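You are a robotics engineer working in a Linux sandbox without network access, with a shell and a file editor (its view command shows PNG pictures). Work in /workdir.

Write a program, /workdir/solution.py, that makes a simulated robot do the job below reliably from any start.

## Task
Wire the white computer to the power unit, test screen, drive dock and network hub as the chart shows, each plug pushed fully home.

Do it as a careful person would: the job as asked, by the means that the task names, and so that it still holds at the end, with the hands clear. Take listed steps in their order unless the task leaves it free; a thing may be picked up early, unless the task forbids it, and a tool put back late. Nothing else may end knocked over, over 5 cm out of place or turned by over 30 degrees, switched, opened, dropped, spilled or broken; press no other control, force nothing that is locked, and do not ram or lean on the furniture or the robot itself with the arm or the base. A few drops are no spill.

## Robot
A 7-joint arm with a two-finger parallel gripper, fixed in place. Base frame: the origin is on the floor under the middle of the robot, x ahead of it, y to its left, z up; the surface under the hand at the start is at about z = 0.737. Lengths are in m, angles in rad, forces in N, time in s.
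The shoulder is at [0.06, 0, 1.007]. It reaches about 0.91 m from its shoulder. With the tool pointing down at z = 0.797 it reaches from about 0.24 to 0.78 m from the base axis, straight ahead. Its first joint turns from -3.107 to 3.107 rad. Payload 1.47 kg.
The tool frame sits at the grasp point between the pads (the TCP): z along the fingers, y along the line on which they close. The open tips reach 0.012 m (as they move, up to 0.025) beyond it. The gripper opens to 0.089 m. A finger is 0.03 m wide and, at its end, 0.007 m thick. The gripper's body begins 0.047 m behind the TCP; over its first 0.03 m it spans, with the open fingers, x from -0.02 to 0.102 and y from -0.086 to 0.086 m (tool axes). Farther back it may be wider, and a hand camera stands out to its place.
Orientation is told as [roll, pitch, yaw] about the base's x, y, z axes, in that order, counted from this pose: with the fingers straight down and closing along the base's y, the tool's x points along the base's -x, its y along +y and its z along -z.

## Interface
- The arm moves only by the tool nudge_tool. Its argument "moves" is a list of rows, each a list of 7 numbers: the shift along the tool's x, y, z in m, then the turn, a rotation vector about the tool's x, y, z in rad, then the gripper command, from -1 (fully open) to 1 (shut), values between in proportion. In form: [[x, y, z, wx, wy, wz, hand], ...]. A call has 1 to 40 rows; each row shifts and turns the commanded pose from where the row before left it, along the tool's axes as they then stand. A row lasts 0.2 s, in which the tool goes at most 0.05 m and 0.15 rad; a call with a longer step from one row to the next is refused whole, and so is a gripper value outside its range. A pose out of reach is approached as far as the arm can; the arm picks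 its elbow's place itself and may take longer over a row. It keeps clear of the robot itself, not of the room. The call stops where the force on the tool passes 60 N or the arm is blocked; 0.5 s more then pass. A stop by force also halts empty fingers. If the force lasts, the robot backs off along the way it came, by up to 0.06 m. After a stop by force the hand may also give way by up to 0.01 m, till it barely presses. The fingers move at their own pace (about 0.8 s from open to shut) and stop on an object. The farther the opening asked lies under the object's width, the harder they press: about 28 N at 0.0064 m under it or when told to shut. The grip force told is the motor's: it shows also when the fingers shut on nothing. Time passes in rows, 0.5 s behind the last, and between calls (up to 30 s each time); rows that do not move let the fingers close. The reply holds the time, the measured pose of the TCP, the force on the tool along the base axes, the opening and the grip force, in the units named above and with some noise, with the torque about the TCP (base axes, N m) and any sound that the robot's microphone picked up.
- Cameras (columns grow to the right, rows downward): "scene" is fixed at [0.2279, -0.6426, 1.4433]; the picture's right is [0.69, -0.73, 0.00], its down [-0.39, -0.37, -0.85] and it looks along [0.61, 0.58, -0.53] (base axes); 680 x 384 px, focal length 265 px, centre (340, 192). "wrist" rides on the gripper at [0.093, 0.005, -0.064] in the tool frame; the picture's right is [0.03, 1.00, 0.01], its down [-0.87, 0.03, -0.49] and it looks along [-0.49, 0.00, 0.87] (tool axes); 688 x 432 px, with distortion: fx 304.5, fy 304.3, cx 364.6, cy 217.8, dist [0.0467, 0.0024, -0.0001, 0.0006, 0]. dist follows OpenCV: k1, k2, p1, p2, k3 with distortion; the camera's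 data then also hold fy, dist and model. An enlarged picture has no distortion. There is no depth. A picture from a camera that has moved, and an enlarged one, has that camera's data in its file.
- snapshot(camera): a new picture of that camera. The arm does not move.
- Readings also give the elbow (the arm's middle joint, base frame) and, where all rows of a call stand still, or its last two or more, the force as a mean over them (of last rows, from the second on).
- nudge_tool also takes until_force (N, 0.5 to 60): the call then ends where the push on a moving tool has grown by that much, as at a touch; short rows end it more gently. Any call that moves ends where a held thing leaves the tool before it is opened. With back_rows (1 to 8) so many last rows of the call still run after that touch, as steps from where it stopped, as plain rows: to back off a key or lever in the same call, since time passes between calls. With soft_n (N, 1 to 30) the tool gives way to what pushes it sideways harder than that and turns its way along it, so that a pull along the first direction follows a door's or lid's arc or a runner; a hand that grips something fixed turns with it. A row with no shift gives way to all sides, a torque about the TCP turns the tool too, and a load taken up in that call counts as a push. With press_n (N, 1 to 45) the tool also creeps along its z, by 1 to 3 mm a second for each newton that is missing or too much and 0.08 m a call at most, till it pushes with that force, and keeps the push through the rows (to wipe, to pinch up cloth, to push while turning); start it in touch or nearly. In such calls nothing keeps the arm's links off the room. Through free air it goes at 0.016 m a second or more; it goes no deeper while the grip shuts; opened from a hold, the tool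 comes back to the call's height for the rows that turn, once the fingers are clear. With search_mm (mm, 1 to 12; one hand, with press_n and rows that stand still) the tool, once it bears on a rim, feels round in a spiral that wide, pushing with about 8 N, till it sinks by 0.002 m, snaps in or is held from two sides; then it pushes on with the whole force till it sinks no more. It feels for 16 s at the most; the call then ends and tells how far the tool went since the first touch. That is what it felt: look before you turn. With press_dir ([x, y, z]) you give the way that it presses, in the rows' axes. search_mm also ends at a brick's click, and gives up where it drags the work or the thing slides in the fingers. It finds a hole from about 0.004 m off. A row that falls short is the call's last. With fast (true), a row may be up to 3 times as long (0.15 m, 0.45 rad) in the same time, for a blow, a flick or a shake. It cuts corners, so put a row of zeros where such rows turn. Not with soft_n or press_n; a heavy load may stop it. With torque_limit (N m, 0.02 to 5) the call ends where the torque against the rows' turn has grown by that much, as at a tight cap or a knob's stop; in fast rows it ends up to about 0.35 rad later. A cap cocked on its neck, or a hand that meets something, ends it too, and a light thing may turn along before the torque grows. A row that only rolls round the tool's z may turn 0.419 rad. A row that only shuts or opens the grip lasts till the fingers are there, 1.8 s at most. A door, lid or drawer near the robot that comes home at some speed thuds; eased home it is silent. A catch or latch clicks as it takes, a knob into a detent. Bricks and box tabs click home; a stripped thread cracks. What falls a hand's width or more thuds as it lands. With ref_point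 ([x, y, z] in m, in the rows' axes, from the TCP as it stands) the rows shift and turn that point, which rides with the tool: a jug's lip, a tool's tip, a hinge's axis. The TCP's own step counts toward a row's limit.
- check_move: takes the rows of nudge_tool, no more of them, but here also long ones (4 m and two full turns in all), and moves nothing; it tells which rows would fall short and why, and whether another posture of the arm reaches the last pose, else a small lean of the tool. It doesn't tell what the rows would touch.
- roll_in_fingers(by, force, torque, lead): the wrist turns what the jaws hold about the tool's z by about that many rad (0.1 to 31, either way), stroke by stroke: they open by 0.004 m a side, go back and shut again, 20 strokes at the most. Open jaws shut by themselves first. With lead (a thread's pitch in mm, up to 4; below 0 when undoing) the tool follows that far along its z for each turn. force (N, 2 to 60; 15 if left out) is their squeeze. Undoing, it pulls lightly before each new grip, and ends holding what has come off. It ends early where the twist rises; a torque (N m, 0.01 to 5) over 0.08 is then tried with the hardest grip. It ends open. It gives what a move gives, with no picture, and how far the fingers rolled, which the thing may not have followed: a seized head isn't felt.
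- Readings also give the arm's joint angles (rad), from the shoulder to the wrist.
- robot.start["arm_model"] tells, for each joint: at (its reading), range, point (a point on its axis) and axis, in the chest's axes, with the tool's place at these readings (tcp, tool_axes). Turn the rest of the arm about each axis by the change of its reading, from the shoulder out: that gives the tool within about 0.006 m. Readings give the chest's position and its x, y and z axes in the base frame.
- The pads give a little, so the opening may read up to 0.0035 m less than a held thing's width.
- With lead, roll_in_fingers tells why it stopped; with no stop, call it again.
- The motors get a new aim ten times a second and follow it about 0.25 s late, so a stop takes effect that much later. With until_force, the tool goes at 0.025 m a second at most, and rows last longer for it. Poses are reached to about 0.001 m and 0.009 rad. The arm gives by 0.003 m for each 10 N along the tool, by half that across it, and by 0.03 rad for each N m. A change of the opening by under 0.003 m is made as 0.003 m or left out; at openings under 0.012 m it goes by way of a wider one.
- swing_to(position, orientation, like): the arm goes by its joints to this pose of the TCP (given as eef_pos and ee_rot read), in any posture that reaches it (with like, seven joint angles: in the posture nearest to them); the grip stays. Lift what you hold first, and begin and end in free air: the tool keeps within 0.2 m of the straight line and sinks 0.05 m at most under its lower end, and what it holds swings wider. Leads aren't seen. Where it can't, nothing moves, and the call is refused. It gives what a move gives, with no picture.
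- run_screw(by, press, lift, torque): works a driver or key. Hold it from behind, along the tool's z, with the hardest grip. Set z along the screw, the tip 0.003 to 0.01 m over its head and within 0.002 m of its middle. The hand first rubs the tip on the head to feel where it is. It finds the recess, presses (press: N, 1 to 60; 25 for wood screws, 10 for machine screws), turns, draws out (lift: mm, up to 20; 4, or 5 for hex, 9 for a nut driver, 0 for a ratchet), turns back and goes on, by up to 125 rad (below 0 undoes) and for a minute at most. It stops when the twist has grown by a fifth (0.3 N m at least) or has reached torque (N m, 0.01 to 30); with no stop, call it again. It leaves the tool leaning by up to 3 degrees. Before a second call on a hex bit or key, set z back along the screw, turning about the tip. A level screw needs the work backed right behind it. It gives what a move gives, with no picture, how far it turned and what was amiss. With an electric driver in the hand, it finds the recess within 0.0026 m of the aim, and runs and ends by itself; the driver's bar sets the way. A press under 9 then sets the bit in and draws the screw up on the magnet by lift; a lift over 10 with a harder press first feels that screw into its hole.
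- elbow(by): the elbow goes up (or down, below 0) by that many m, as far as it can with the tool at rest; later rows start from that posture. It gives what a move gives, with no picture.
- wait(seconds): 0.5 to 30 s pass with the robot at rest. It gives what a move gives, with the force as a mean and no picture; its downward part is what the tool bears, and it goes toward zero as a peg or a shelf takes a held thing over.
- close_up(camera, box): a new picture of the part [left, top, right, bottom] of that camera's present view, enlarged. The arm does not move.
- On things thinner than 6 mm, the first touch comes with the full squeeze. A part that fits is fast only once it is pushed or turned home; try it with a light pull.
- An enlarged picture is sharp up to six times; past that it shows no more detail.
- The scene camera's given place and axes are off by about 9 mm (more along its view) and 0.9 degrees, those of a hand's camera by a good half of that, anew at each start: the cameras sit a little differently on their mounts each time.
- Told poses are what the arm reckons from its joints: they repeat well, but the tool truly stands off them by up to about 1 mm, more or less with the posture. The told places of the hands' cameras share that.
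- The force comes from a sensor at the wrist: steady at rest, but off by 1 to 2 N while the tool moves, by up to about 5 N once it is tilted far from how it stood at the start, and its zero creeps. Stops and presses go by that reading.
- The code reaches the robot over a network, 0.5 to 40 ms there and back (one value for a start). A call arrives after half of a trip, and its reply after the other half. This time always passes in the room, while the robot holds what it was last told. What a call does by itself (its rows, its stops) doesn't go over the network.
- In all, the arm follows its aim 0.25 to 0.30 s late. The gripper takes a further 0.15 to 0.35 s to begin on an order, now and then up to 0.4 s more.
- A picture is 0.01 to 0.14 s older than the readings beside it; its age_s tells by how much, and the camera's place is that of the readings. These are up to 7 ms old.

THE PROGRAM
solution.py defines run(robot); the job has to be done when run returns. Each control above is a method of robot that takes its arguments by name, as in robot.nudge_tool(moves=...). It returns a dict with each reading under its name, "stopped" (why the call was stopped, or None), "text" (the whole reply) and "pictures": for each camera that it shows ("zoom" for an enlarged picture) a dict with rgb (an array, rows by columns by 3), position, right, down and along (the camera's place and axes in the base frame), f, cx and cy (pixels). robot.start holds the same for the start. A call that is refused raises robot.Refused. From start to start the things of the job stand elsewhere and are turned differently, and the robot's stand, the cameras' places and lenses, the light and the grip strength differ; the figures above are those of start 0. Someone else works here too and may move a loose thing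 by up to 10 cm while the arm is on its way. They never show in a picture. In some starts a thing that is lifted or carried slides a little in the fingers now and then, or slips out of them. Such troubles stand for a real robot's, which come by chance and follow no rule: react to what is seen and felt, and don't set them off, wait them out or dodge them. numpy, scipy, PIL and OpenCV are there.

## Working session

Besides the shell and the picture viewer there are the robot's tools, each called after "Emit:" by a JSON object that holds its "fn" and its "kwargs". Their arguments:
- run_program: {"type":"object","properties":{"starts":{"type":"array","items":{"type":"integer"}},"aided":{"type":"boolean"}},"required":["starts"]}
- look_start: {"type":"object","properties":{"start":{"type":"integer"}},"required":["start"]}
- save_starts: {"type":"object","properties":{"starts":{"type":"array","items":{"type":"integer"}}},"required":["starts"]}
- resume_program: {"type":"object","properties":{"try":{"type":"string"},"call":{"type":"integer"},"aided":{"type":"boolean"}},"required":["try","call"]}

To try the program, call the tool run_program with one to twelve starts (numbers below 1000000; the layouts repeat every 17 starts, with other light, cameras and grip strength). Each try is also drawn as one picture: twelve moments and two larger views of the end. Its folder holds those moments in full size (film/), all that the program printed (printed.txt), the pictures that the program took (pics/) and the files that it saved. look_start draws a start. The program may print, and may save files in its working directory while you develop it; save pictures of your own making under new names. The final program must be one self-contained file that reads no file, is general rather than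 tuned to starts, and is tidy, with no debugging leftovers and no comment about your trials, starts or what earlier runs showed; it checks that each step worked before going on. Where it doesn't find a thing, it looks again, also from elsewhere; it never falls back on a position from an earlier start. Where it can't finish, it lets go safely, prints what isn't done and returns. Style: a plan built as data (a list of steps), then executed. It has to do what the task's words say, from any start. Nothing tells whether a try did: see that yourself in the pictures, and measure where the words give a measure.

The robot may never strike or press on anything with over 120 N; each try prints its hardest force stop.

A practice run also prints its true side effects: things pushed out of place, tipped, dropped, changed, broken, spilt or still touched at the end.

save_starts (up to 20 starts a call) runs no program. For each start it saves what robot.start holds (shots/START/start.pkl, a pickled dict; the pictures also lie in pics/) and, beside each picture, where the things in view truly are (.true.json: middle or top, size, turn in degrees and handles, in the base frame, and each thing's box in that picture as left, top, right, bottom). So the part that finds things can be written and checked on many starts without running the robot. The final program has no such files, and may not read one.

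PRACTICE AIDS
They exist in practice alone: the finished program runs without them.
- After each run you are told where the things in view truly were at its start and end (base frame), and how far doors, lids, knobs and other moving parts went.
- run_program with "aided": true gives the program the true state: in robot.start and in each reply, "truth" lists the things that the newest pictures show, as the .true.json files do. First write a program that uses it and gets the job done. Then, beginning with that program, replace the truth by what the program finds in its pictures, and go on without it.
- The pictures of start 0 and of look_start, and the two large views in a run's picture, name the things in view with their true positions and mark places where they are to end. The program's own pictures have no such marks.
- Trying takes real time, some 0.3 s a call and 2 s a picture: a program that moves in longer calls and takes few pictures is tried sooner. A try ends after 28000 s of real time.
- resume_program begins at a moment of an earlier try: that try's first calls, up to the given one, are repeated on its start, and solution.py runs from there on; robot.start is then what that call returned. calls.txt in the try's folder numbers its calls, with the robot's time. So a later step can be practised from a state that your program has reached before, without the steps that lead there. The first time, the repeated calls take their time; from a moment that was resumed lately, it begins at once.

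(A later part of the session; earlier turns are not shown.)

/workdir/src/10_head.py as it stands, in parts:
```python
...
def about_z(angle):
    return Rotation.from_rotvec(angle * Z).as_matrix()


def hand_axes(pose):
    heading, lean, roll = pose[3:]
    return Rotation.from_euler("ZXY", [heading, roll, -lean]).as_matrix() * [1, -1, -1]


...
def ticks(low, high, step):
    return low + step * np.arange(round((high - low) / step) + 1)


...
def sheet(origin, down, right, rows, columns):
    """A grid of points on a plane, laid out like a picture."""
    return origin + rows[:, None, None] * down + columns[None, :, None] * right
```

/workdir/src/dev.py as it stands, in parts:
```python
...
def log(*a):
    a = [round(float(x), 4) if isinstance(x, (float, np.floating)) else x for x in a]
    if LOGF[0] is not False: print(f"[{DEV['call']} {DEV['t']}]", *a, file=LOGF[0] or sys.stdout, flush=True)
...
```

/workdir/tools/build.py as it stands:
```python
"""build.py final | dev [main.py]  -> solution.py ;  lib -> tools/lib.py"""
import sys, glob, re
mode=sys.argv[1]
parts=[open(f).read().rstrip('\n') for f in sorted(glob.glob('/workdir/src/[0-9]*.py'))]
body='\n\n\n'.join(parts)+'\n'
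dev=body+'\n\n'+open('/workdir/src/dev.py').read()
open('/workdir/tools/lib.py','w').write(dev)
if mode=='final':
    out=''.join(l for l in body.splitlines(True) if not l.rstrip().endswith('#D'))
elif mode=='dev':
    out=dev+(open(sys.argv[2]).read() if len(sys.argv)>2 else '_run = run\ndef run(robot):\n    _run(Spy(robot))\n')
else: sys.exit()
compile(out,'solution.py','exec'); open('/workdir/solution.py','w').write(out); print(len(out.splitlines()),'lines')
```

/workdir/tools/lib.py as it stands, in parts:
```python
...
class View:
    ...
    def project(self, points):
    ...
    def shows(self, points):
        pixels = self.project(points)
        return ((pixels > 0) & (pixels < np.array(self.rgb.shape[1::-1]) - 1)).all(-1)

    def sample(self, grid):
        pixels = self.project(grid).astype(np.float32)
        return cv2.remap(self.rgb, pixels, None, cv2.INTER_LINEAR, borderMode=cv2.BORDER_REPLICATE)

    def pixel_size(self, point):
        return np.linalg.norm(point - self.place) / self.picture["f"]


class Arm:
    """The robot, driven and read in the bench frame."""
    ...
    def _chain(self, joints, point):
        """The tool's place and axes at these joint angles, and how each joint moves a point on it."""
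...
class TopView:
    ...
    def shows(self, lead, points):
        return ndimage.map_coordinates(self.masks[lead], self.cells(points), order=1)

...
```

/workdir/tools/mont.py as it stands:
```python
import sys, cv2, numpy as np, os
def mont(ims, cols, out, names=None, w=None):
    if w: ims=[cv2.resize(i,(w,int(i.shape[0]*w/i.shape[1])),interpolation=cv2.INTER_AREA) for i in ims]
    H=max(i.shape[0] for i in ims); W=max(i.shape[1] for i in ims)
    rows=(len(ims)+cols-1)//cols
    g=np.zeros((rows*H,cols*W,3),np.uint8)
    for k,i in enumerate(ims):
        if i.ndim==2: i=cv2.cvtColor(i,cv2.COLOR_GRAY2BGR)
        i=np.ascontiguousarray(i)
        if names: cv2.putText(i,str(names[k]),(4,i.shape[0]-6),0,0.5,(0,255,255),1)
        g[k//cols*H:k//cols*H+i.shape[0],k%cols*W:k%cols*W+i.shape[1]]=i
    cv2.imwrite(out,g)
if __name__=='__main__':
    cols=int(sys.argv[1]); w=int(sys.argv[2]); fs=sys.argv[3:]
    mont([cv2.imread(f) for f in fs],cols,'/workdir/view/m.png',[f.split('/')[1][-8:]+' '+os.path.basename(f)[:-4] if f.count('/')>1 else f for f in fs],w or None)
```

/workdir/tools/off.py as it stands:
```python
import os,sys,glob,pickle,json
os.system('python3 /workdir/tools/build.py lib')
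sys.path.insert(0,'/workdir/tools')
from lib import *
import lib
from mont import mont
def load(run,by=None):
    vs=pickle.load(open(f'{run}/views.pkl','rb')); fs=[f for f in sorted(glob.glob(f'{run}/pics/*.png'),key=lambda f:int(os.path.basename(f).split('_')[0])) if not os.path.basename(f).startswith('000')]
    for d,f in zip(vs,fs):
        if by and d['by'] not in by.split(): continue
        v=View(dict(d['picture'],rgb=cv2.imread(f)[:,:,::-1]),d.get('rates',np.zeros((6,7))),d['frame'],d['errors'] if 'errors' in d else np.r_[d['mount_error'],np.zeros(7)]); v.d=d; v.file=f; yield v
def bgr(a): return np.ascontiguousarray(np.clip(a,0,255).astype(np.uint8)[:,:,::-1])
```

Emit:
{"fn": "run_program", "kwargs": {"starts": [4,6,11,12], "aided": true}}

```text
start 4: the program ran to its end; ended at 401 s after 293 calls; force stops 1, the hardest at 60 N; side effects: none; picture: runs/014_start4/film.png
truly, at the start (base frame, m): black lead middle [0.335, 0.311, 0.731]; black plug middle [0.417, 0.43, 0.737], turned -91.0 degrees; black plug middle [0.367, 0.125, 0.737], turned -163.0 degrees; yellow lead middle [0.331, -0.035, 0.728]; yellow plug middle [0.411, 0.121, 0.738], turned -52.0 degrees; yellow plug middle [0.381, -0.205, 0.738], turned -128.0 degrees; white lead middle [0.442, 0.15, 0.734]; white plug middle [0.42, 0.312, 0.737], turned 10.0 degrees; white plug middle [0.447, -0.012, 0.737], turned 175.0 degrees; blue lead middle [0.529, 0.08, 0.734]; blue plug middle [0.514, 0.235, 0.736], turned 24.0 degrees; blue plug middle [0.52, -0.073, 0.736], turned 152.0 degrees; contact cleaner can middle [0.787, 0.419, 0.819], turned 116.0 degrees; scrap tray middle [0.602, 0.619, 0.744], turned -129.0 degrees
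truly, at the end (base frame, m): black lead middle [0.506, 0.342, 0.748]; black plug middle [0.595, 0.452, 0.766], turned -86.0 degrees; black plug middle [0.6, 0.226, 0.767], turned -91.0 degrees; yellow lead middle [0.508, -0.055, 0.75]; yellow plug middle [0.6, 0.042, 0.767], turned -91.0 degrees; yellow plug middle [0.597, -0.171, 0.767], turned -91.0 degrees; white lead middle [0.489, 0.249, 0.746]; white plug middle [0.6, 0.334, 0.767], turned -90.0 degrees; white plug middle [0.435, 0.099, 0.737], turned 168.0 degrees; blue lead middle [0.517, 0.024, 0.75]; blue plug middle [0.598, 0.088, 0.767], turned -89.0 degrees; blue plug middle [0.596, -0.047, 0.767], turned -91.0 degrees
white video lead not both plugs are in

start 6: the program ran to its end; ended at 375 s after 273 calls; force stops 0; side effects: none; picture: runs/014_start6/film.png
truly, at the start (base frame, m): black lead middle [0.412, 0.218, 0.735]; black plug middle [0.426, 0.412, 0.738], turned 11.0 degrees; black plug middle [0.367, 0.026, 0.738], turned 169.0 degrees; yellow lead middle [0.421, 0.037, 0.735]; yellow plug middle [0.463, 0.229, 0.739], turned -11.0 degrees; yellow plug middle [0.373, -0.154, 0.739], turned 166.0 degrees; white lead middle [0.49, 0.331, 0.735]; white plug middle [0.486, 0.482, 0.738], turned 30.0 degrees; white plug middle [0.52, 0.173, 0.738], turned -160.0 degrees; blue lead middle [0.546, 0.044, 0.735]; blue plug middle [0.571, 0.197, 0.737], turned 13.0 degrees; blue plug middle [0.469, -0.088, 0.737], turned 130.0 degrees; wiring chart middle [0.859, 0.111, 0.859], turned -84.0 degrees
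truly, at the end (base frame, m): black lead middle [0.536, 0.379, 0.75]; black plug middle [0.629, 0.484, 0.768], turned -92.0 degrees; black plug middle [0.618, 0.257, 0.768], turned -94.0 degrees; yellow lead middle [0.515, -0.023, 0.751]; yellow plug middle [0.611, 0.073, 0.768], turned -93.0 degrees; yellow plug middle [0.6, -0.14, 0.768], turned -93.0 degrees; white lead middle [0.54, 0.303, 0.755]; white plug middle [0.623, 0.364, 0.768], turned -92.0 degrees; white plug middle [0.616, 0.213, 0.768], turned -93.0 degrees; blue lead middle [0.527, 0.082, 0.746]; blue plug middle [0.56, 0.222, 0.737], turned -21.0 degrees; blue plug middle [0.604, -0.017, 0.768], turned -93.0 degrees
blue USB lead not both plugs are in

start 11: the program ran to its end; ended at 349 s after 262 calls; force stops 0; side effects: none; picture: runs/014_start11/film.png
truly, at the start (base frame, m): black lead middle [0.433, 0.282, 0.748]; black plug middle [0.403, 0.479, 0.751], turned 9.0 degrees; black plug middle [0.464, 0.084, 0.751], turned -171.0 degrees; yellow lead middle [0.417, 0.16, 0.748]; yellow plug middle [0.384, 0.35, 0.751], turned 21.0 degrees; yellow plug middle [0.376, -0.025, 0.751], turned 155.0 degrees; white lead middle [0.53, 0.276, 0.748]; white plug middle [0.508, 0.439, 0.75], turned 3.0 degrees; white plug middle [0.54, 0.113, 0.75], turned -179.0 degrees; blue lead middle [0.517, 0.043, 0.747]; blue plug middle [0.492, 0.194, 0.75], turned 23.0 degrees; blue plug middle [0.457, -0.088, 0.75], turned 135.0 degrees
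truly, at the end (base frame, m): black lead middle [0.461, 0.358, 0.756]; black plug middle [0.569, 0.483, 0.781], turned -90.0 degrees; black plug middle [0.449, 0.166, 0.751], turned -170.0 degrees; yellow lead middle [0.483, -0.03, 0.763]; yellow plug middle [0.574, 0.071, 0.78], turned -90.0 degrees; yellow plug middle [0.575, -0.142, 0.78], turned -90.0 degrees; white lead middle [0.487, 0.27, 0.758]; white plug middle [0.565, 0.363, 0.779], turned -90.0 degrees; white plug middle [0.53, 0.126, 0.751], turned -142.0 degrees; blue lead middle [0.502, 0.089, 0.758]; blue plug middle [0.492, 0.246, 0.75], turned 3.0 degrees; blue plug middle [0.572, -0.019, 0.78], turned -90.0 degrees
black power lead not both plugs are in
white video lead not both plugs are in
blue USB lead not both plugs are in

start 12: the program ran to its end; ended at 425 s after 322 calls; force stops 0; side effects: none; picture: runs/014_start12/film.png
truly, at the start (base frame, m): black lead middle [0.387, 0.296, 0.74]; black plug middle [0.402, 0.489, 0.743], turned -17.0 degrees; black plug middle [0.396, 0.097, 0.743], turned 179.0 degrees; yellow lead middle [0.392, 0.232, 0.744]; yellow plug middle [0.41, 0.419, 0.744], turned -19.0 degrees; yellow plug middle [0.438, 0.044, 0.744], turned -161.0 degrees; white lead middle [0.503, 0.306, 0.74]; white plug middle [0.511, 0.47, 0.743], turned -4.0 degrees; white plug middle [0.512, 0.144, 0.743], turned -160.0 degrees; blue lead middle [0.48, 0.125, 0.74]; blue plug middle [0.456, 0.282, 0.742], turned 9.0 degrees; blue plug middle [0.5, -0.033, 0.742], turned -176.0 degrees
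truly, at the end (base frame, m): black lead middle [0.525, 0.369, 0.751]; black plug middle [0.614, 0.52, 0.773], turned -90.0 degrees; black plug middle [0.444, 0.192, 0.748], turned 157.0 degrees; yellow lead middle [0.488, 0.044, 0.752]; yellow plug middle [0.442, 0.234, 0.744], turned 23.0 degrees; yellow plug middle [0.577, -0.103, 0.774], turned -94.0 degrees; white lead middle [0.502, 0.324, 0.752]; white plug middle [0.574, 0.4, 0.744], turned -76.0 degrees; white plug middle [0.597, 0.249, 0.773], turned -93.0 degrees; blue lead middle [0.506, 0.099, 0.765]; blue plug middle [0.592, 0.155, 0.773], turned -93.0 degrees; blue plug middle [0.583, 0.02, 0.773], turned -94.0 degrees
black power lead not both plugs are in
yellow network lead not both plugs are in
```

```bash
cd /workdir; grep -v ' mv \| row \| BA \|^ \[' runs/014_start6/log.txt | cut -c1-170 | tail -n +3
```

```text
[24 32.2] chart Counter({('computer USB 2', 'hub B'): 60, (): 2}) [-0.0445 -0.3017 46.    ]
[29 38.7] loose [1.22 1.18 0.67 0.65 0.65] [array([-0.213,  0.238,  1.833]), array([-0.253, -0.149, -1.702]), array([-0.209,  0.21 , -1.571]), array([-0.213,  0.085,  1.8
[33 44.1] inspect [-0.2139  0.2382  0.0058  1.8067  0.002   0.038 ] 0.9896 -0.0 TRUE[ 0.5  0.3 -0. ] 0 90
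[33 44.1] grasps power 19 V [(0.8, 0.024), (0.8, 0.018), (0.95, 0.024), (0.95, 0.018)]
[36 49.1] hover [ 0.0003  0.0005 -0.      0.0015  0.     -0.0001] 1.0
[39 52.6] regard [ 0.4 -0.8 -0. ] [-0.0012  0.0002  0.    ] 1.0 TRUE[ 0.2  1.1 -0. ] 0 90
[41 58.4] regard [ 0.1 -0.2 -0. ] [0.0024 0.0002 0.    ] 1.0 TRUE[-0.2  0.5  0.1] 1 90
[43 61.6] push [-7.5  1.   0.3] [-3.  -0.7  0.4] None
[44 63.0] push [-7.4  1.   0.3] [-8.1 -3.   2.4] None
[45 64.3] push [-7.4  1.1  0.4] [-12.9  -4.6   3. ] None
[46 65.7] push [-7.   0.9  0.3] [-16.5  -5.8   3.8] None
[47 67.1] push [-3.9  0.1  0.1] [-16.6  -5.4   2.7] None
[48 68.5] push [-1.5 -0.1  0.2] [-18.6  -5.8   2.9] None
[49 69.8] push [0.8 0.1 0.1] [-18.   -4.8   2.5] snap
[54 75.5] SEATED power 19 V [ 3.1 -0.1 -0. ] 0.9375 TRUE[ 0.2  0.1 -0.2] -0 90
[61 82.1] loose [1.2  1.11 0.68 0.67 0.66] [array([-0.216,  0.03 , -1.702]), array([-0.136,  0.278,  1.178]), array([-0.144,  0.249,  1.178]), array([-0.216,  0.058,  1.5
[65 87.1] inspect [-0.2163  0.0303  0.0064 -1.6971 -0.0003 -0.0281] 1.0 -0.0 TRUE[-0.5  0.1 -0.6] 0 90
[65 87.1] grasps computer 19 V [(0.8, 0.024), (0.8, 0.018), (0.95, 0.024), (0.95, 0.018)]
[68 92.0] hover [-0.0006  0.0003 -0.      0.0001  0.      0.0001] 1.0
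[71 95.5] regard [ 0.  -0.6 -0. ] [-0.0059  0.0002  0.    ] 1.0 TRUE[-0.6  0.6 -0.6] 0 90
[73 101.2] regard [-0.7 -0.1 -0. ] [-0.0084  0.0001 -0.    ] 0.82 TRUE[ 0.2  1.2 -0.5] -0 90
[75 104.4] push [-7.9  0.8 -0.5] [-2.8 -0.5  0.6] None
[76 105.8] push [-7.9  0.8 -0.4] [-7.2 -1.3  1.7] None
[77 107.1] push [-7.8  0.8 -0.3] [-13.1  -3.6   4.2] None
[78 108.5] push [-7.8  0.8 -0.2] [-18.6  -4.8   6.5] None
[79 109.9] push [-7.6  0.5  0. ] [-21.3  -4.    6.2] None
[80 111.2] push [-3.   0.1  0.6] [-19.   -3.3   4.6] None
[81 112.6] push [ 0.1 -0.   0.8] [-18.2  -3.1   3.3] snap
[86 117.9] SEATED computer 19 V [ 4.8  0.  -0. ] 0.8542 TRUE[ 0.3  0.9 -0.3] -0 90
[93 124.4] loose [1.11 1.1 ] [array([-0.108,  0.001, -1.178]), array([-0.158,  0.314,  2.094])]
[97 129.5] inspect [-0.1582  0.311   0.0059  2.1465  0.0032  0.0431] 0.8293 0.0001 TRUE[ 0.5 -0.5 -0.1] -0 90
[97 129.5] grasps screen VIDEO [(0.8, 0.033), (0.8, 0.027), (0.95, 0.033), (0.95, 0.027)]
[100 134.8] hover [ 0.0004  0.0003  0.     -0.0012 -0.     -0.0001] 0.8642
[103 138.2] regard [0.7 0.9 0. ] [-0.0477 -0.002   0.0003] 0.6543 TRUE[-0.6 -0.1 -0.1] 3 90
[105 144.2] regard [ 1.7 -2.3  0. ] [-0.0881 -0.0005 -0.0003] 0.5556 TRUE[-2.5  1.2 -0.5] 6 89
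[107 147.4] push [-6.3  0.1  0.1] [ 0.  -0.   0.1] None
[108 148.8] push [-5.5 -0.1  0.1] [-3.4 -0.9  1.5] None
[109 150.2] push [-5.3 -0.3  0.1] [-9.9 -3.3  3.8] None
[110 151.6] push [-3.  -1.1  0.2] [-11.6  -3.6   3.9] None
[111 152.9] push [-1.5 -1.   0.3] [-12.5  -3.7   3.3] None
[112 154.3] push [-1.5 -1.   0.5] [-18.4  -5.3   5.7] None
[113 155.7] push [ 1.6 -1.3  0.3] [-17.9  -4.2   3.9] snap
[118 160.7] SEATED screen VIDEO [-0.1 -0.1 -0. ] 1.0 TRUE[ 0.4 -0.  -0.2] 1 90
[124 167.5] loose [1.1  0.95] [array([-0.112,  0.002, -1.047])]
[128 173.2] inspect [-0.1136  0.0034  0.0056 -1.1001  0.005  -0.0195] 0.9563 -0.0 TRUE[-0.1  0.3  0.2] -0 90
[128 173.2] grasps computer VIDEO [(0.8, 0.033), (0.8, 0.027), (0.95, 0.033), (0.95, 0.027)]
[131 177.4] hover [-0.0005  0.      0.      0.0005 -0.0001 -0.    ] 0.8395
[134 181.3] regard [0.4 0.1 0. ] [-0.0382 -0.0019  0.0004] 0.6296 TRUE[-0.9 -0.8  0.2] 2 90
[136 186.3] regard [-2.4  0.5  0. ] [-0.083  -0.0011 -0.0006] 0.6914 TRUE[ 1.5 -0.1  0.1] 5 90
[138 189.7] push [-8.5  0.7  0.2] [-4.9 -0.3  2. ] None
[139 191.1] push [-7.3  1.1  0.2] [-8.6 -1.3  4.1] None
[140 192.5] push [-7.2  1.2  0.4] [-12.6  -1.6   4.9] None
[141 193.8] push [-3.9  1.2  0.5] [-13.6  -1.4   4.8] None
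[142 195.2] push [-1.6  1.4  0.2] [-13.9  -1.2   3.3] snap
[147 200.5] SEATED computer VIDEO [-0.1  0.1 -0. ] 1.0 TRUE[ 0.7  0.9 -0.3] -0 90
[154 207.4] loose [1.24 1.24 0.57] [array([-0.147, -0.26 , -2.356]), array([-0.058,  0.031,  1.833]), array([-0.053, -0.009, -1.44 ])]
[158 213.1] inspect [-0.1474 -0.26    0.0055 -2.4026 -0.0004  0.0008] 0.9931 0.0 TRUE[-0.7 -0.4 -0.8] 0 90
[158 213.1] grasps dock USB [(0.8, 0.029), (0.8, 0.023), (0.65, 0.029), (0.65, 0.023)]
[161 219.1] hover [-0.0004  0.0008  0.      0.0008  0.      0.    ] 1.0
[164 222.5] regard [-0.3 -0.3  0. ] [ 0.0059  0.0016 -0.    ] 0.9452 TRUE[ 0.2  0.6 -0.8] 0 90
[166 229.4] regard [-0.  -0.1  0. ] [-0.0077  0.0016  0.    ] 0.9452 TRUE[-0.1  0.4 -0.8] 0 89
[168 232.6] push [-7.4 -0.1  0.8] [-3.4  0.   1.7] None
[169 233.9] push [-6.2  0.1  0.7] [-7.7 -0.9  3.5] None
[170 235.3] push [-4.9 -0.1  0.8] [-11.   -1.8   3.7] None
[171 236.7] push [-3.7 -0.2  0.7] [-13.2  -1.3   3.6] None
[172 238.1] push [-3.7 -0.2  0.7] [-17.5  -1.9   5.7] None
[173 239.4] push [ 0.3 -0.3  0.7] [-16.7  -1.4   3.4] snap
[178 244.3] SEATED dock USB [-0.1 -0.1 -0. ] 1.0 TRUE[ 0.1  0.5 -0.3] -0 90
[185 255.3] loose [1.07 1.04] [array([-0.071,  0.055,  1.309])]
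[189 261.4] inspect [-0.0707  0.0552  0.0049  1.2581  0.0032  0.0176] 0.8483 0.0 TRUE[ 0.3  0.4 -0.2] -0 90
[189 261.4] covered
[189 261.4] grasps computer USB 2 []
[189 261.4] SETBACK blue USB lead no plug can be taken
[197 269.5] loose [1.05 1.05] [array([-0.07 ,  0.056,  1.309])]
[201 274.9] inspect [-0.0707  0.0552  0.0051  1.2576 -0.0011  0.0221] 0.8414 0.0 TRUE[ 0.4  0.4 -0.3] -0 90
[201 274.9] covered
[201 274.9] grasps computer USB 2 []
[201 274.9] SETBACK blue USB lead no plug can be taken
[209 283.0] loose [1.24 1.2  0.59 0.59 0.58] [array([-0.168,  0.056,  1.44 ]), array([-0.239, -0.328, -1.833]), array([-0.225, -0.286,  1.178]), array([-0.201, -0.101, -1
[213 288.4] inspect [-0.2383 -0.3291  0.008  -1.775   0.0028  0.0593] 0.9926 -0.0003 TRUE[-0.8 -1.  -1.2] 1 90
[213 288.4] grasps hub B [(0.8, 0.027), (0.8, 0.021), (0.95, 0.027), (0.95, 0.021)]
[216 293.3] hover [-0.0008  0.0008  0.      0.0005  0.     -0.0014] 1.0
[219 296.9] regard [-0.4 -1.1  0. ] [-0.0047  0.0014  0.    ] 0.971 TRUE[-0.4  0.1 -1.2] -0 90
[221 302.6] regard [-0.2  0.2  0. ] [-0.0066  0.0011  0.    ] 0.971 TRUE[ 0.1  0.5 -1.8] 0 90
[223 305.8] push [-10.7  -0.    0.8] [-2.7 -0.   2.3] None
[224 307.2] push [-8.8  0.4  1. ] [-5.1 -0.1  3.3] None
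[225 308.5] push [-5.8  0.   1.1] [-4.6  0.2  2.1] None
[226 309.9] push [-4.7  0.2  1.5] [-9.5 -0.1  4.4] None
[227 311.3] push [-4.1  0.   1.5] [-13.6   0.5   4.6] None
[228 312.7] push [ 0.8 -0.   1.5] [-10.6  -0.1   2.7] snap
[233 317.8] SEATED hub B [ 0.3 -0.  -0. ] 1.0 TRUE[ 0.2  0.7 -0.3] -0 90
[240 328.1] loose [1.21 1.07 0.6  0.59 0.58] [array([-0.173,  0.002,  1.571]), array([-0.177, -0.041, -1.702]), array([-0.046, -0.311,  3.011]), array([-0.151, -0.176, -1
[244 333.3] inspect [-0.1736  0.001   0.0067  1.5913  0.0023  0.0035] 1.0 -0.0 TRUE[0.5 0.  0. ] -0 90
[244 333.3] grasps computer NET [(0.8, 0.027), (0.8, 0.021), (0.95, 0.027), (0.95, 0.021)]
[247 337.7] hover [ 0.0002  0.0001  0.     -0.0003  0.0001 -0.    ] 1.0
[250 341.3] regard [ 0.4 -0.3  0. ] [0.0096 0.0013 0.    ] 0.913 TRUE[0.2 0.3 0. ] 0 90
[252 346.8] regard [-0.1 -0.3  0. ] [ 0.0105  0.0013 -0.    ] 0.913 TRUE[-0.5  0.9  0.1] 0 90
[254 350.0] push [-10.2   0.2   0.3] [-2.4 -0.3  2. ] None
[255 351.4] push [-9.  -0.   0.5] [-5.4 -0.8  2.7] None
[256 352.7] push [-6.  -0.2  0.7] [-5.1 -0.2  2.3] None
[257 354.1] push [-5.2 -0.4  0.5] [-8.4 -0.3  3.8] None
[258 355.5] push [-4.6 -0.3  0.6] [-13.2  -0.6   4.6] None
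[259 356.8] push [-4.  -0.1  0.7] [-17.3  -1.3   6.3] None
[260 358.2] push [-3.3 -0.4  0.9] [-21.4  -0.9   6.7] None
[261 359.6] push [0.8 0.1 0.5] [-17.9  -0.8   2.6] snap
[266 364.6] SEATED computer NET [ 0.5 -0.1 -0. ] 1.0 TRUE[ 0.7  1.  -0.3] -0 90
```

```bash
cd /workdir && cat > tools/summ.py <<'E'
"""summ.py RUNDIR... : one line per event of interest"""
import sys,re
for d in sys.argv[1:]:
    out=[]; peak=0; n=0
    for l in open(d+'/log.txt'):
        m=re.match(r'\[(\d+) [\d.]+\] (.*)',l)
        if not m: continue
        c,t=m.groups()
        if t.startswith('push'):
            f=float(re.findall(r'\[([^\]]*)\]',t)[1].split()[0]); peak=max(peak,-f); n+=1
        elif t.startswith('SEATED'):
            out.append(f"OK({t.split(' [')[0][7:].replace('computer','c')} {peak:.0f}N/{n})"); peak=n=0
        elif t.startswith('SETBACK'): out.append(f'@{c} !!{t[8:].split()[0]} '+t.split('lead ',1)[-1]+(f' {peak:.0f}N/{n}' if n else '')); peak=n=0
        elif 'STOP' in t: out.append(f'@{c} STOP {t.split()[1]}:'+t.split('STOP')[1][:60].strip())
        elif 'REFUSED' in t: out.append(f'@{c} refused')
        elif t.startswith('*'): out.append(f'@{c} {t[1:]}')
        elif t.startswith('   mv') and re.search(r'thud|crack',t): out.append(f'@{c} THUD')
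    print(d.split('/')[-1]+':','; '.join(out))
E
cat > tools/tops.py <<'E'
"""tops.py COLS WIDTH run[:index,...]... -> view/m.png of rectified surveys (default: the last)"""
from off import *
ims=[];names=[]
for a in sys.argv[3:]:
    run,_,idx=a.partition(':'); vs=list(load(run,'survey')); pairs=list(zip(vs[::2],vs[1::2]))
    for i in (range(len(pairs)) if idx=='all' else [int(x) for x in (idx or '-1').split(',')]):
        if i>=len(pairs): i=max(k for k,p in enumerate(pairs) if p[0].d['call']<=i)
        g=sheet(0.004*Z,-X,-Y,ticks(-.025,.30,.001),ticks(-.43,.43,.001)); out=np.zeros(g.shape)
        for v in pairs[i]: m=v.shows(g); out[m]=v.sample(g)[m]
        ims.append(bgr(out)); names.append(run.split('_')[-1]+f" @{v.d['call']}")
mont(ims,int(sys.argv[1]),'/workdir/view/m.png',names,w=int(sys.argv[2]))
E
python3 tools/summ.py runs/014_*; tools/py tools/tops.py 2 860 runs/014_*
```

```text
014_start11: OK(power 19 V 19N/7); @65 !!black no plug can be taken; @76 !!black no plug can be taken; OK(screen VIDEO 48N/13); @125 !!white no plug can be taken; @136 !!white no plug can be taken; OK(dock USB 13N/5); @178 !!blue no plug can be taken; @190 !!blue no plug can be taken; @201 STOP inspect:None; OK(hub B 16N/7); OK(c NET 16N/7)
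014_start12: OK(power 19 V 15N/7); @64 !!black no plug can be taken; @75 !!black no plug can be taken; OK(c VIDEO 17N/8); @163 !!white the plug did not go in 14N/15; OK(screen VIDEO 50N/15); OK(dock USB 12N/5); OK(c USB 2 11N/5); @272 STOP inspect:None; OK(hub B 8N/5); @303 !!yellow no plug can be taken; @314 !!yellow no plug can be taken
014_start4: @56 STOP push:stopped in row 3: the force on the tool passed its limit at; OK(power 19 V 46N/24); OK(c 19 V 44N/11); OK(screen VIDEO 14N/5); @147 !!white no plug can be taken; @159 !!white no plug can be taken; OK(dock USB 14N/5); OK(c USB 2 15N/5); OK(hub B 22N/8); @261 STOP inspect:None; OK(c NET 24N/8)
014_start6: OK(power 19 V 19N/7); OK(c 19 V 21N/7); OK(screen VIDEO 18N/7); OK(c VIDEO 14N/5); OK(dock USB 18N/6); @189 !!blue no plug can be taken; @201 !!blue no plug can be taken; @212 STOP inspect:None; OK(hub B 14N/6); OK(c NET 21N/8)
```

View /workdir/view/m.png

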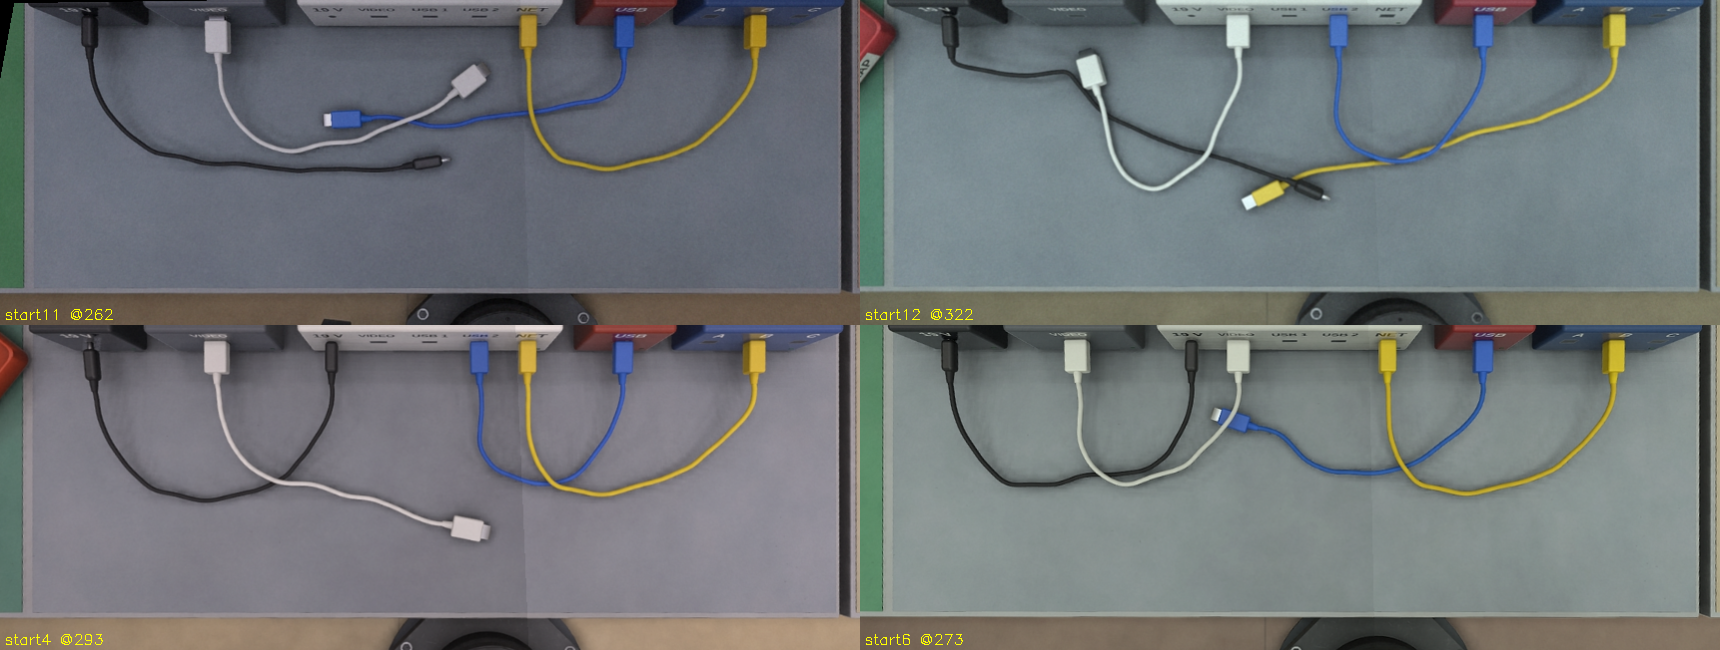

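```bash
cd /workdir && cat > tools/lg <<'E'
#!/bin/bash
# lg RUN FROM TO [grep -v pattern]
awk -v a=$2 -v b=$3 '{c=substr($1,2)+0; if(c>=a&&c<=b)print}' $1/log.txt | grep -v "${4:- mv }" | sed -E 's/ +/ /g; s/\[ /[/g; s/ \]/]/g; s/([[ -])0\./\1./g; s/^\[([0-9]+) [0-9.]+\]/\1/; s/ None$//; s/array//g' | cut -c1-${W:-170}
E
chmod +x tools/lg; tools/lg runs/014_start4 33 72 | awk 'NR<12||NR%2'; echo; tools/lg runs/014_start4 80 112; echo; tools/lg runs/014_start11 88 120;  echo; tools/lg runs/014_start12 172 205; tools/py tools/tops.py 2 860 runs/014_start11:65,125,178 runs/014_start12:64,303 runs/014_start4:147
```

```text
33 inspect [-.1996 .2942 .0076 -.0031 -.0041 -.1745] 1.0 -.0001 TRUE[1. -.6 -1.3] -0 90
33 grasps power 19 V [(0.8, .024), (0.8, .018), (0.95, .024), (0.95, .018)]
36 hover [.0003 .0002 -. .0002 . .0001] 1.0
39 regard [.4 .4 -.] [-.0067 .0002 -.0002] .9608 TRUE[.6 -1. -1.3] -0 90
41 regard [.2 -.2 -.] [-.0099 .0002 -.0002] .9608 TRUE[.2 -.4 -1.] -0 90
43 push [-7.9 1. -.1] [-2.4 -.5 .7]
44 push [-8. 1. .1] [-8.5 -3.5 2.8]
45 push [-7.9 1. .2] [-11.2 -3.4 2.6]
46 push [-7.8 1. .2] [-15. -5.2 4.]
47 push [-7.8 1.1 .6] [-21. -7.4 6.2]
48 push [-7.9 1. .7] [-24.1 -7.3 5.9]
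50 push [-7.6 1.2 .7] [-31.2 -8.2 6.]
52 push [-7.6 1.2 1.] [-37.9 -8.4 6.7]
54 push [-7.3 1.5 1.4] [-44.8 -9.5 6.8]
56 push [2.6 -.6 6.9] [-3.3 -2.1 .8]
58 push [2.6 -.6 7.] [-12. -4.3 3.1]
60 push [2.6 -.6 7.] [-21. -6.7 5.7]
62 push [2.6 -.6 7.] [-30.4 -8.5 6.]
64 push [2.5 -.4 7.3] [-37.7 -9.9 6.3]
66 push [2.4 -.6 7.4] [-45.3 -9.6 5.9]

82 inspect [-.2352 .0218 .0067 -1.8238 .0034 -.0297] .9794 -.0 TRUE[.7 .8 -.4] -0 90
82 grasps computer 19 V [(0.8, .024), (0.8, .018), (0.95, .024), (0.95, .018)]
85 hover [.0002 -.0002 -. -.0008 -. -.] 1.0
88 regard [.4 .2 -.] [.0045 .0002 -.0002] 1.0 TRUE[.5 -.4 -.4] -0 90
90 regard [. -.3 -.] [-.0024 .0002 -.0002] .9804 TRUE[.3 -.5 -.2] 0 90
92 push [-7.8 .7 -.3] [-2. .4 -.5]
93 push [-7.3 .7 .] [-9.9 -1.4 2.8]
94 push [-7.3 .6 .] [-13.3 -1.9 3.]
95 push [-7.4 .5 .1] [-19. -2.7 5.5]
96 push [-7.3 .6 .3] [-23.5 -3.3 6.6]
97 push [-7.3 .7 .4] [-27.9 -4.2 8.3]
98 push [-7.4 .6 .6] [-32.1 -4.3 7.5]
99 push [-7.4 .6 .6] [-36.6 -4.2 9.1]
100 push [-7.1 .5 .5] [-40.5 -4.7 8.3]
101 push [-6.9 .5 .6] [-44. -5.2 8.5]
102 push [3.4 .3 2.5] [-31.9 -1.1 3.] snap
107 SEATED computer 19 V [. .3 -.] 1.0 TRUE[1.1 -1.1 .3] -1 89

90 hover [.0006 -.0004 -. .0002 -.0002 -.0002] .7179
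93 regard [-3. .1 .] [-.0896 -.0007 -.0005] .5185 TRUE[-4.2 -.1 -.3] 5 90
95 regard [1.7 .7 .] [-.0957 .0001 -.0005] .6 TRUE[-6. -1.1 -.1] 6 92
97 push [-5.5 -.6 -.4] [. -. -.1]
98 push [-3.3 -.6 -.3] [-. .1 .]
99 push [-2.2 .1 -.4] [-5.1 -.6 1.7]
100 push [-2.1 .1 -.2] [-9.7 -2.3 3.6]
101 push [-2.1 .2 -.2] [-14.7 -3.1 5.3]
102 push [1.4 1.2 .6] [-14.2 -1.7 4.3]
103 push [1.8 1.2 .7] [-18.2 -2.7 4.6]
104 push [1.8 1.4 .7] [-23.5 -4.5 5.2]
105 push [1.8 1.4 .7] [-29.2 -5.7 6.7]
106 push [1.8 1.4 .7] [-34. -6.4 6.6]
107 push [1.9 1.4 .8] [-38.7 -7. 6.5]
108 push [1.8 1.3 .8] [-43.8 -6.8 6.5]
109 push [1.8 1.3 .8] [-48.3 -7.4 6.5]
114 SEATED screen VIDEO [-.6 .9 -.] .8052 TRUE[-4.5 .3 .] -0 94

175 inspect [-.0328 .214 .0071 .2734 -.0518 .0004] .903 .0 TRUE[1.1 -1. .1] -0 86
175 grasps screen VIDEO [(0.8, .033), (0.8, .027), (0.95, .033), (0.95, .027)]
178 hover [.0001 -.0003 -. -.0011 -.0005 .0006] .9383
181 regard [.3 .5 .] [.0276 .0015 .] .8395 TRUE[1.1 -.5 -.9] 1 90
183 regard [7. -.4 .] [.0727 -.0002 .0002] .5443 TRUE[-5.5 .2 -.7] -2 93
185 push [-6.7 .7 -1.3] [-.5 .4 -.2]
186 push [-3.1 1.4 -.8] [-.4 .6 -.3]
187 push [-1.7 1.8 -1.3] [-2.4 .4 -.1]
188 push [-1.7 2.2 -1.7] [-6.5 -.9 1.5]
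189 push [-1.7 2.2 -1.7] [-11.6 -2.8 2.7]
190 push [-1.6 2.3 -1.6] [-15.8 -3.7 4.3]
191 push [-1.6 2.4 -1.4] [-20.3 -5.3 4.9]
192 push [-1.6 2.5 -1.4] [-24.2 -6. 6.1]
193 push [-1.5 2.6 -1.5] [-29. -7.5 6.6]
194 push [-1.5 2.7 -1.6] [-32.4 -7.5 6.6]
195 push [-1.5 2.9 -1.6] [-35.7 -7.5 6.5]
196 push [-1.4 3. -1.6] [-39.9 -7.8 6.8]
197 push [-1.3 3. -1.6] [-43.2 -7.9 6.6]
198 push [-1.4 3.1 -1.5] [-46.3 -8. 6.6]
199 push [-1.3 3. -1.3] [-49.6 -7.9 6.4]
204 SEATED screen VIDEO [-4.6 -.1 .] .2987 TRUE[-9.1 7.7 -27.9] 12 84
```

View /workdir/view/m.png

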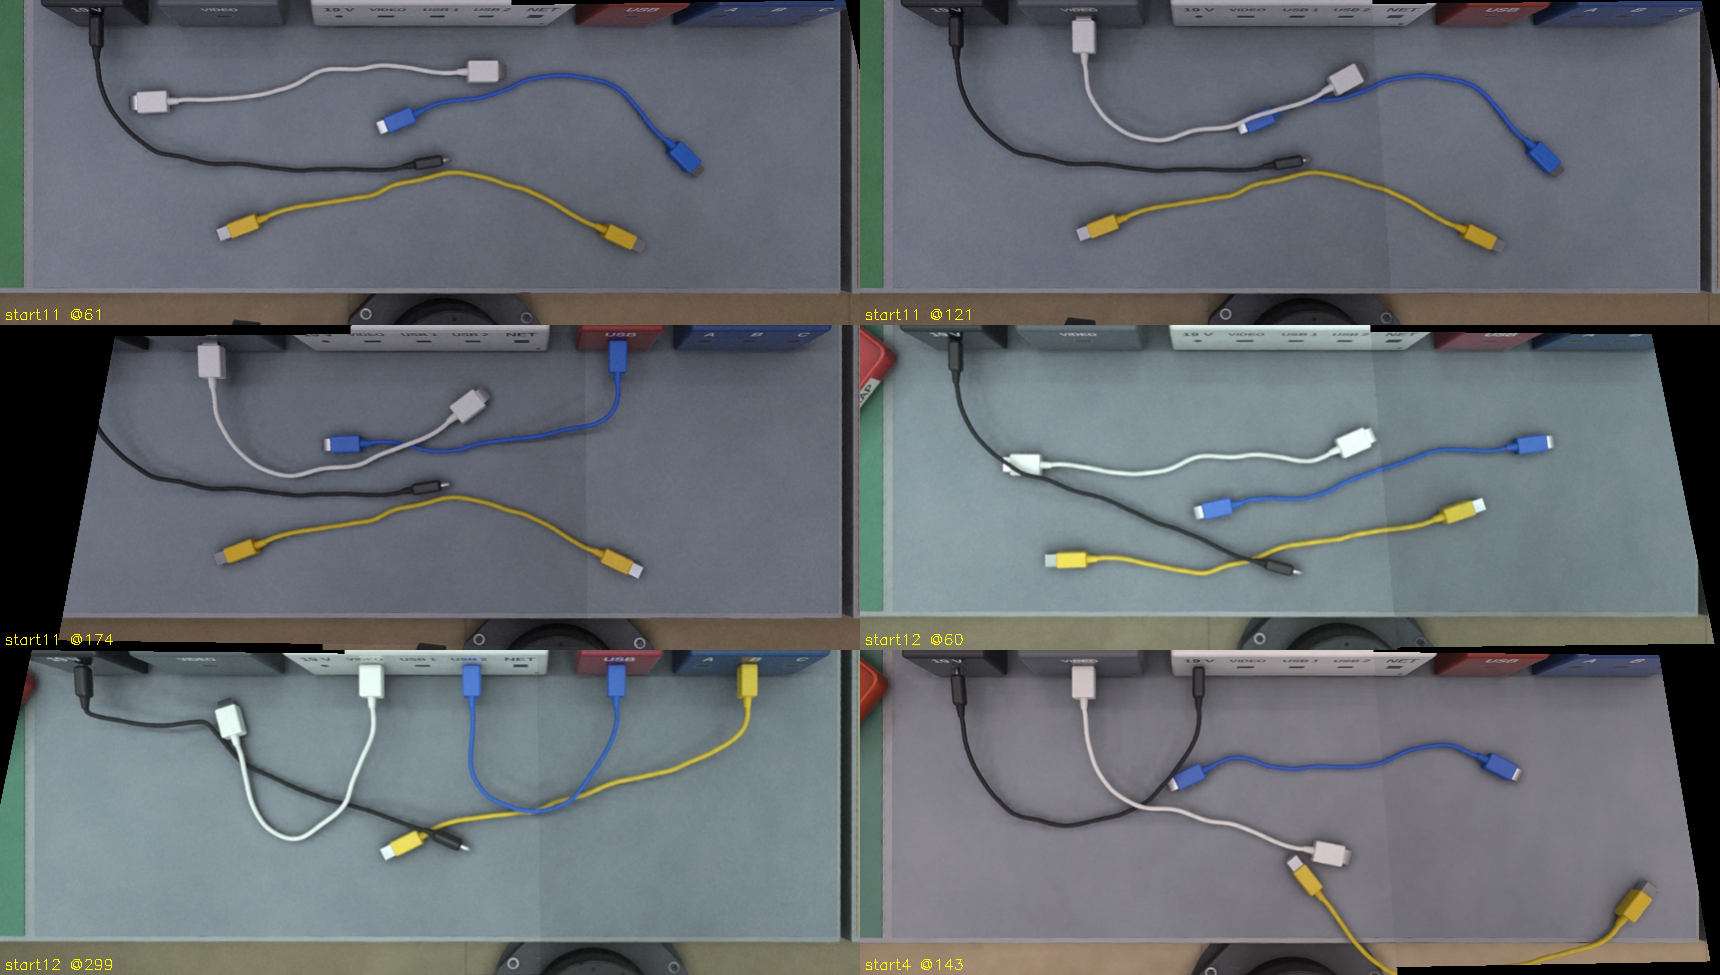

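```bash
cd /workdir
cat > /tmp/t8.py <<'E'
from off import *
ims=[];names=[]
for run,calls in (('014_start11',range(83,115)),('014_start12',range(172,184)),('014_start6',[39,41,54,86,103,105])):
    for v in load('runs/'+run,'inspect take regard plug_in'):
        if v.d['call'] in calls:
            p=v.d['args'][0]; c=v.project(p).astype(int); r=int(0.032/v.pixel_size(p)); im=cv2.copyMakeBorder(bgr(v.rgb),r,r,r,r,0)[c[1]:c[1]+2*r,c[0]:c[0]+2*r]
            ims.append(cv2.resize(im,(320,320))); names.append(f"{run[-2:]} {v.d['call']} {v.d['by']}")
mont(ims,6,'view/m.png',names)
E
tools/py /tmp/t8.py; cat > /tmp/t9.py <<'E'
from off import *
import re
rows=[];
for s in (4,6,11,12):
    st=pickle.load(open(f'shots/{s}/start.pkl','rb'))
    class R: start=st
    arm=Arm(R); vs=pickle.load(open(f'runs/014_start{s}/views.pkl','rb')); fr=vs[-1]['frame']; T=about_z(fr[3]); base=None
    for l in open(f'runs/014_start{s}/log.txt'):
        if ' mv ' not in l: continue
        if 'mv push' not in l or 'STOP' in l: base=None; continue
        a=[np.array(x.split(),float) for x in re.findall(r'\[([^\]]*)\]',l)[1:5]]
        if base is None: base=a; continue
        F=a[2]-base[2]
        if F[0]>-6 or base[2][0]<-4: continue
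        tcp=T@a[0][:3]+fr[:3]; tip=tcp+T@[0.039,0,-0.023]
        B=np.kron(np.eye(2),T.T); J=B@arm._chain(a[3],tcp)[2]; Jt=B@arm._chain(a[3],tip)[2]
        rot=Rotation.from_matrix(hand_axes(a[0])@hand_axes(base[0]).T).as_rotvec()
        rows.append((J*(Jt[:3].T@F),np.r_[(a[1]-base[1])/1000,rot],F,s))
W=np.array([1,1,1,.1,.1,.1])
for ss in ((4,),(6,),(11,),(12,),(4,6,11,12)):
    rr=[r for r in rows if r[3] in ss]
    A=np.concatenate([r[0]*W[:,None] for r in rr]); b=np.concatenate([r[1]*W for r in rr]); c=least_squares(lambda c:(A@c-b)*1000,np.zeros(7),loss='soft_l1',x_scale=1e-3).x
    print(ss,len(rr),(c*1000).round(2),'rms',((A@c-b).reshape(-1,6)/W).std(0)*1000,'sig',np.sqrt(((b.reshape(-1,6)/W)**2).mean(0))*1000)
E
tools/py /tmp/t9.py
```

```text
(4,) 45 [ 3.57 -4.86 -1.23  2.97 13.36  2.69 -1.16] rms [1.1889 1.8001 2.1474 5.2185 8.6456 3.0884] sig [14.6697  3.7331  2.4321  4.2205 27.4085  7.6845]
(6,) 34 [ 2.17 -3.41  0.27  2.54  4.93  2.45 -2.96] rms [0.829  0.8853 1.2167 2.7626 5.2399 4.5846] sig [ 7.6381  1.3352  1.286   3.8298 14.1787  4.1412]
(11,) 28 [ 4.01 -2.7  -0.95  2.64 -0.04 -0.29 30.47] rms [2.3837 1.4214 1.0817 5.3992 5.2724 5.7573] sig [11.4399  3.1243  2.0073  2.1221 13.0584  5.7216]
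(12,) 43 [ 1.51 -4.83  1.45  3.02  5.11  0.05  4.82] rms [1.6287 1.3418 1.9009 3.6854 6.7595 2.4554] sig [13.0123  3.6445  2.4304  3.8791 20.7265 10.281 ]
(4, 6, 11, 12) 150 [ 2.69 -3.51 -0.02  2.7   6.89  1.67  6.54] rms [1.8497 1.5182 1.6401 4.1426 7.9749 4.5474] sig [12.2781  3.196   2.1436  3.7179 20.6377  7.6166]
```

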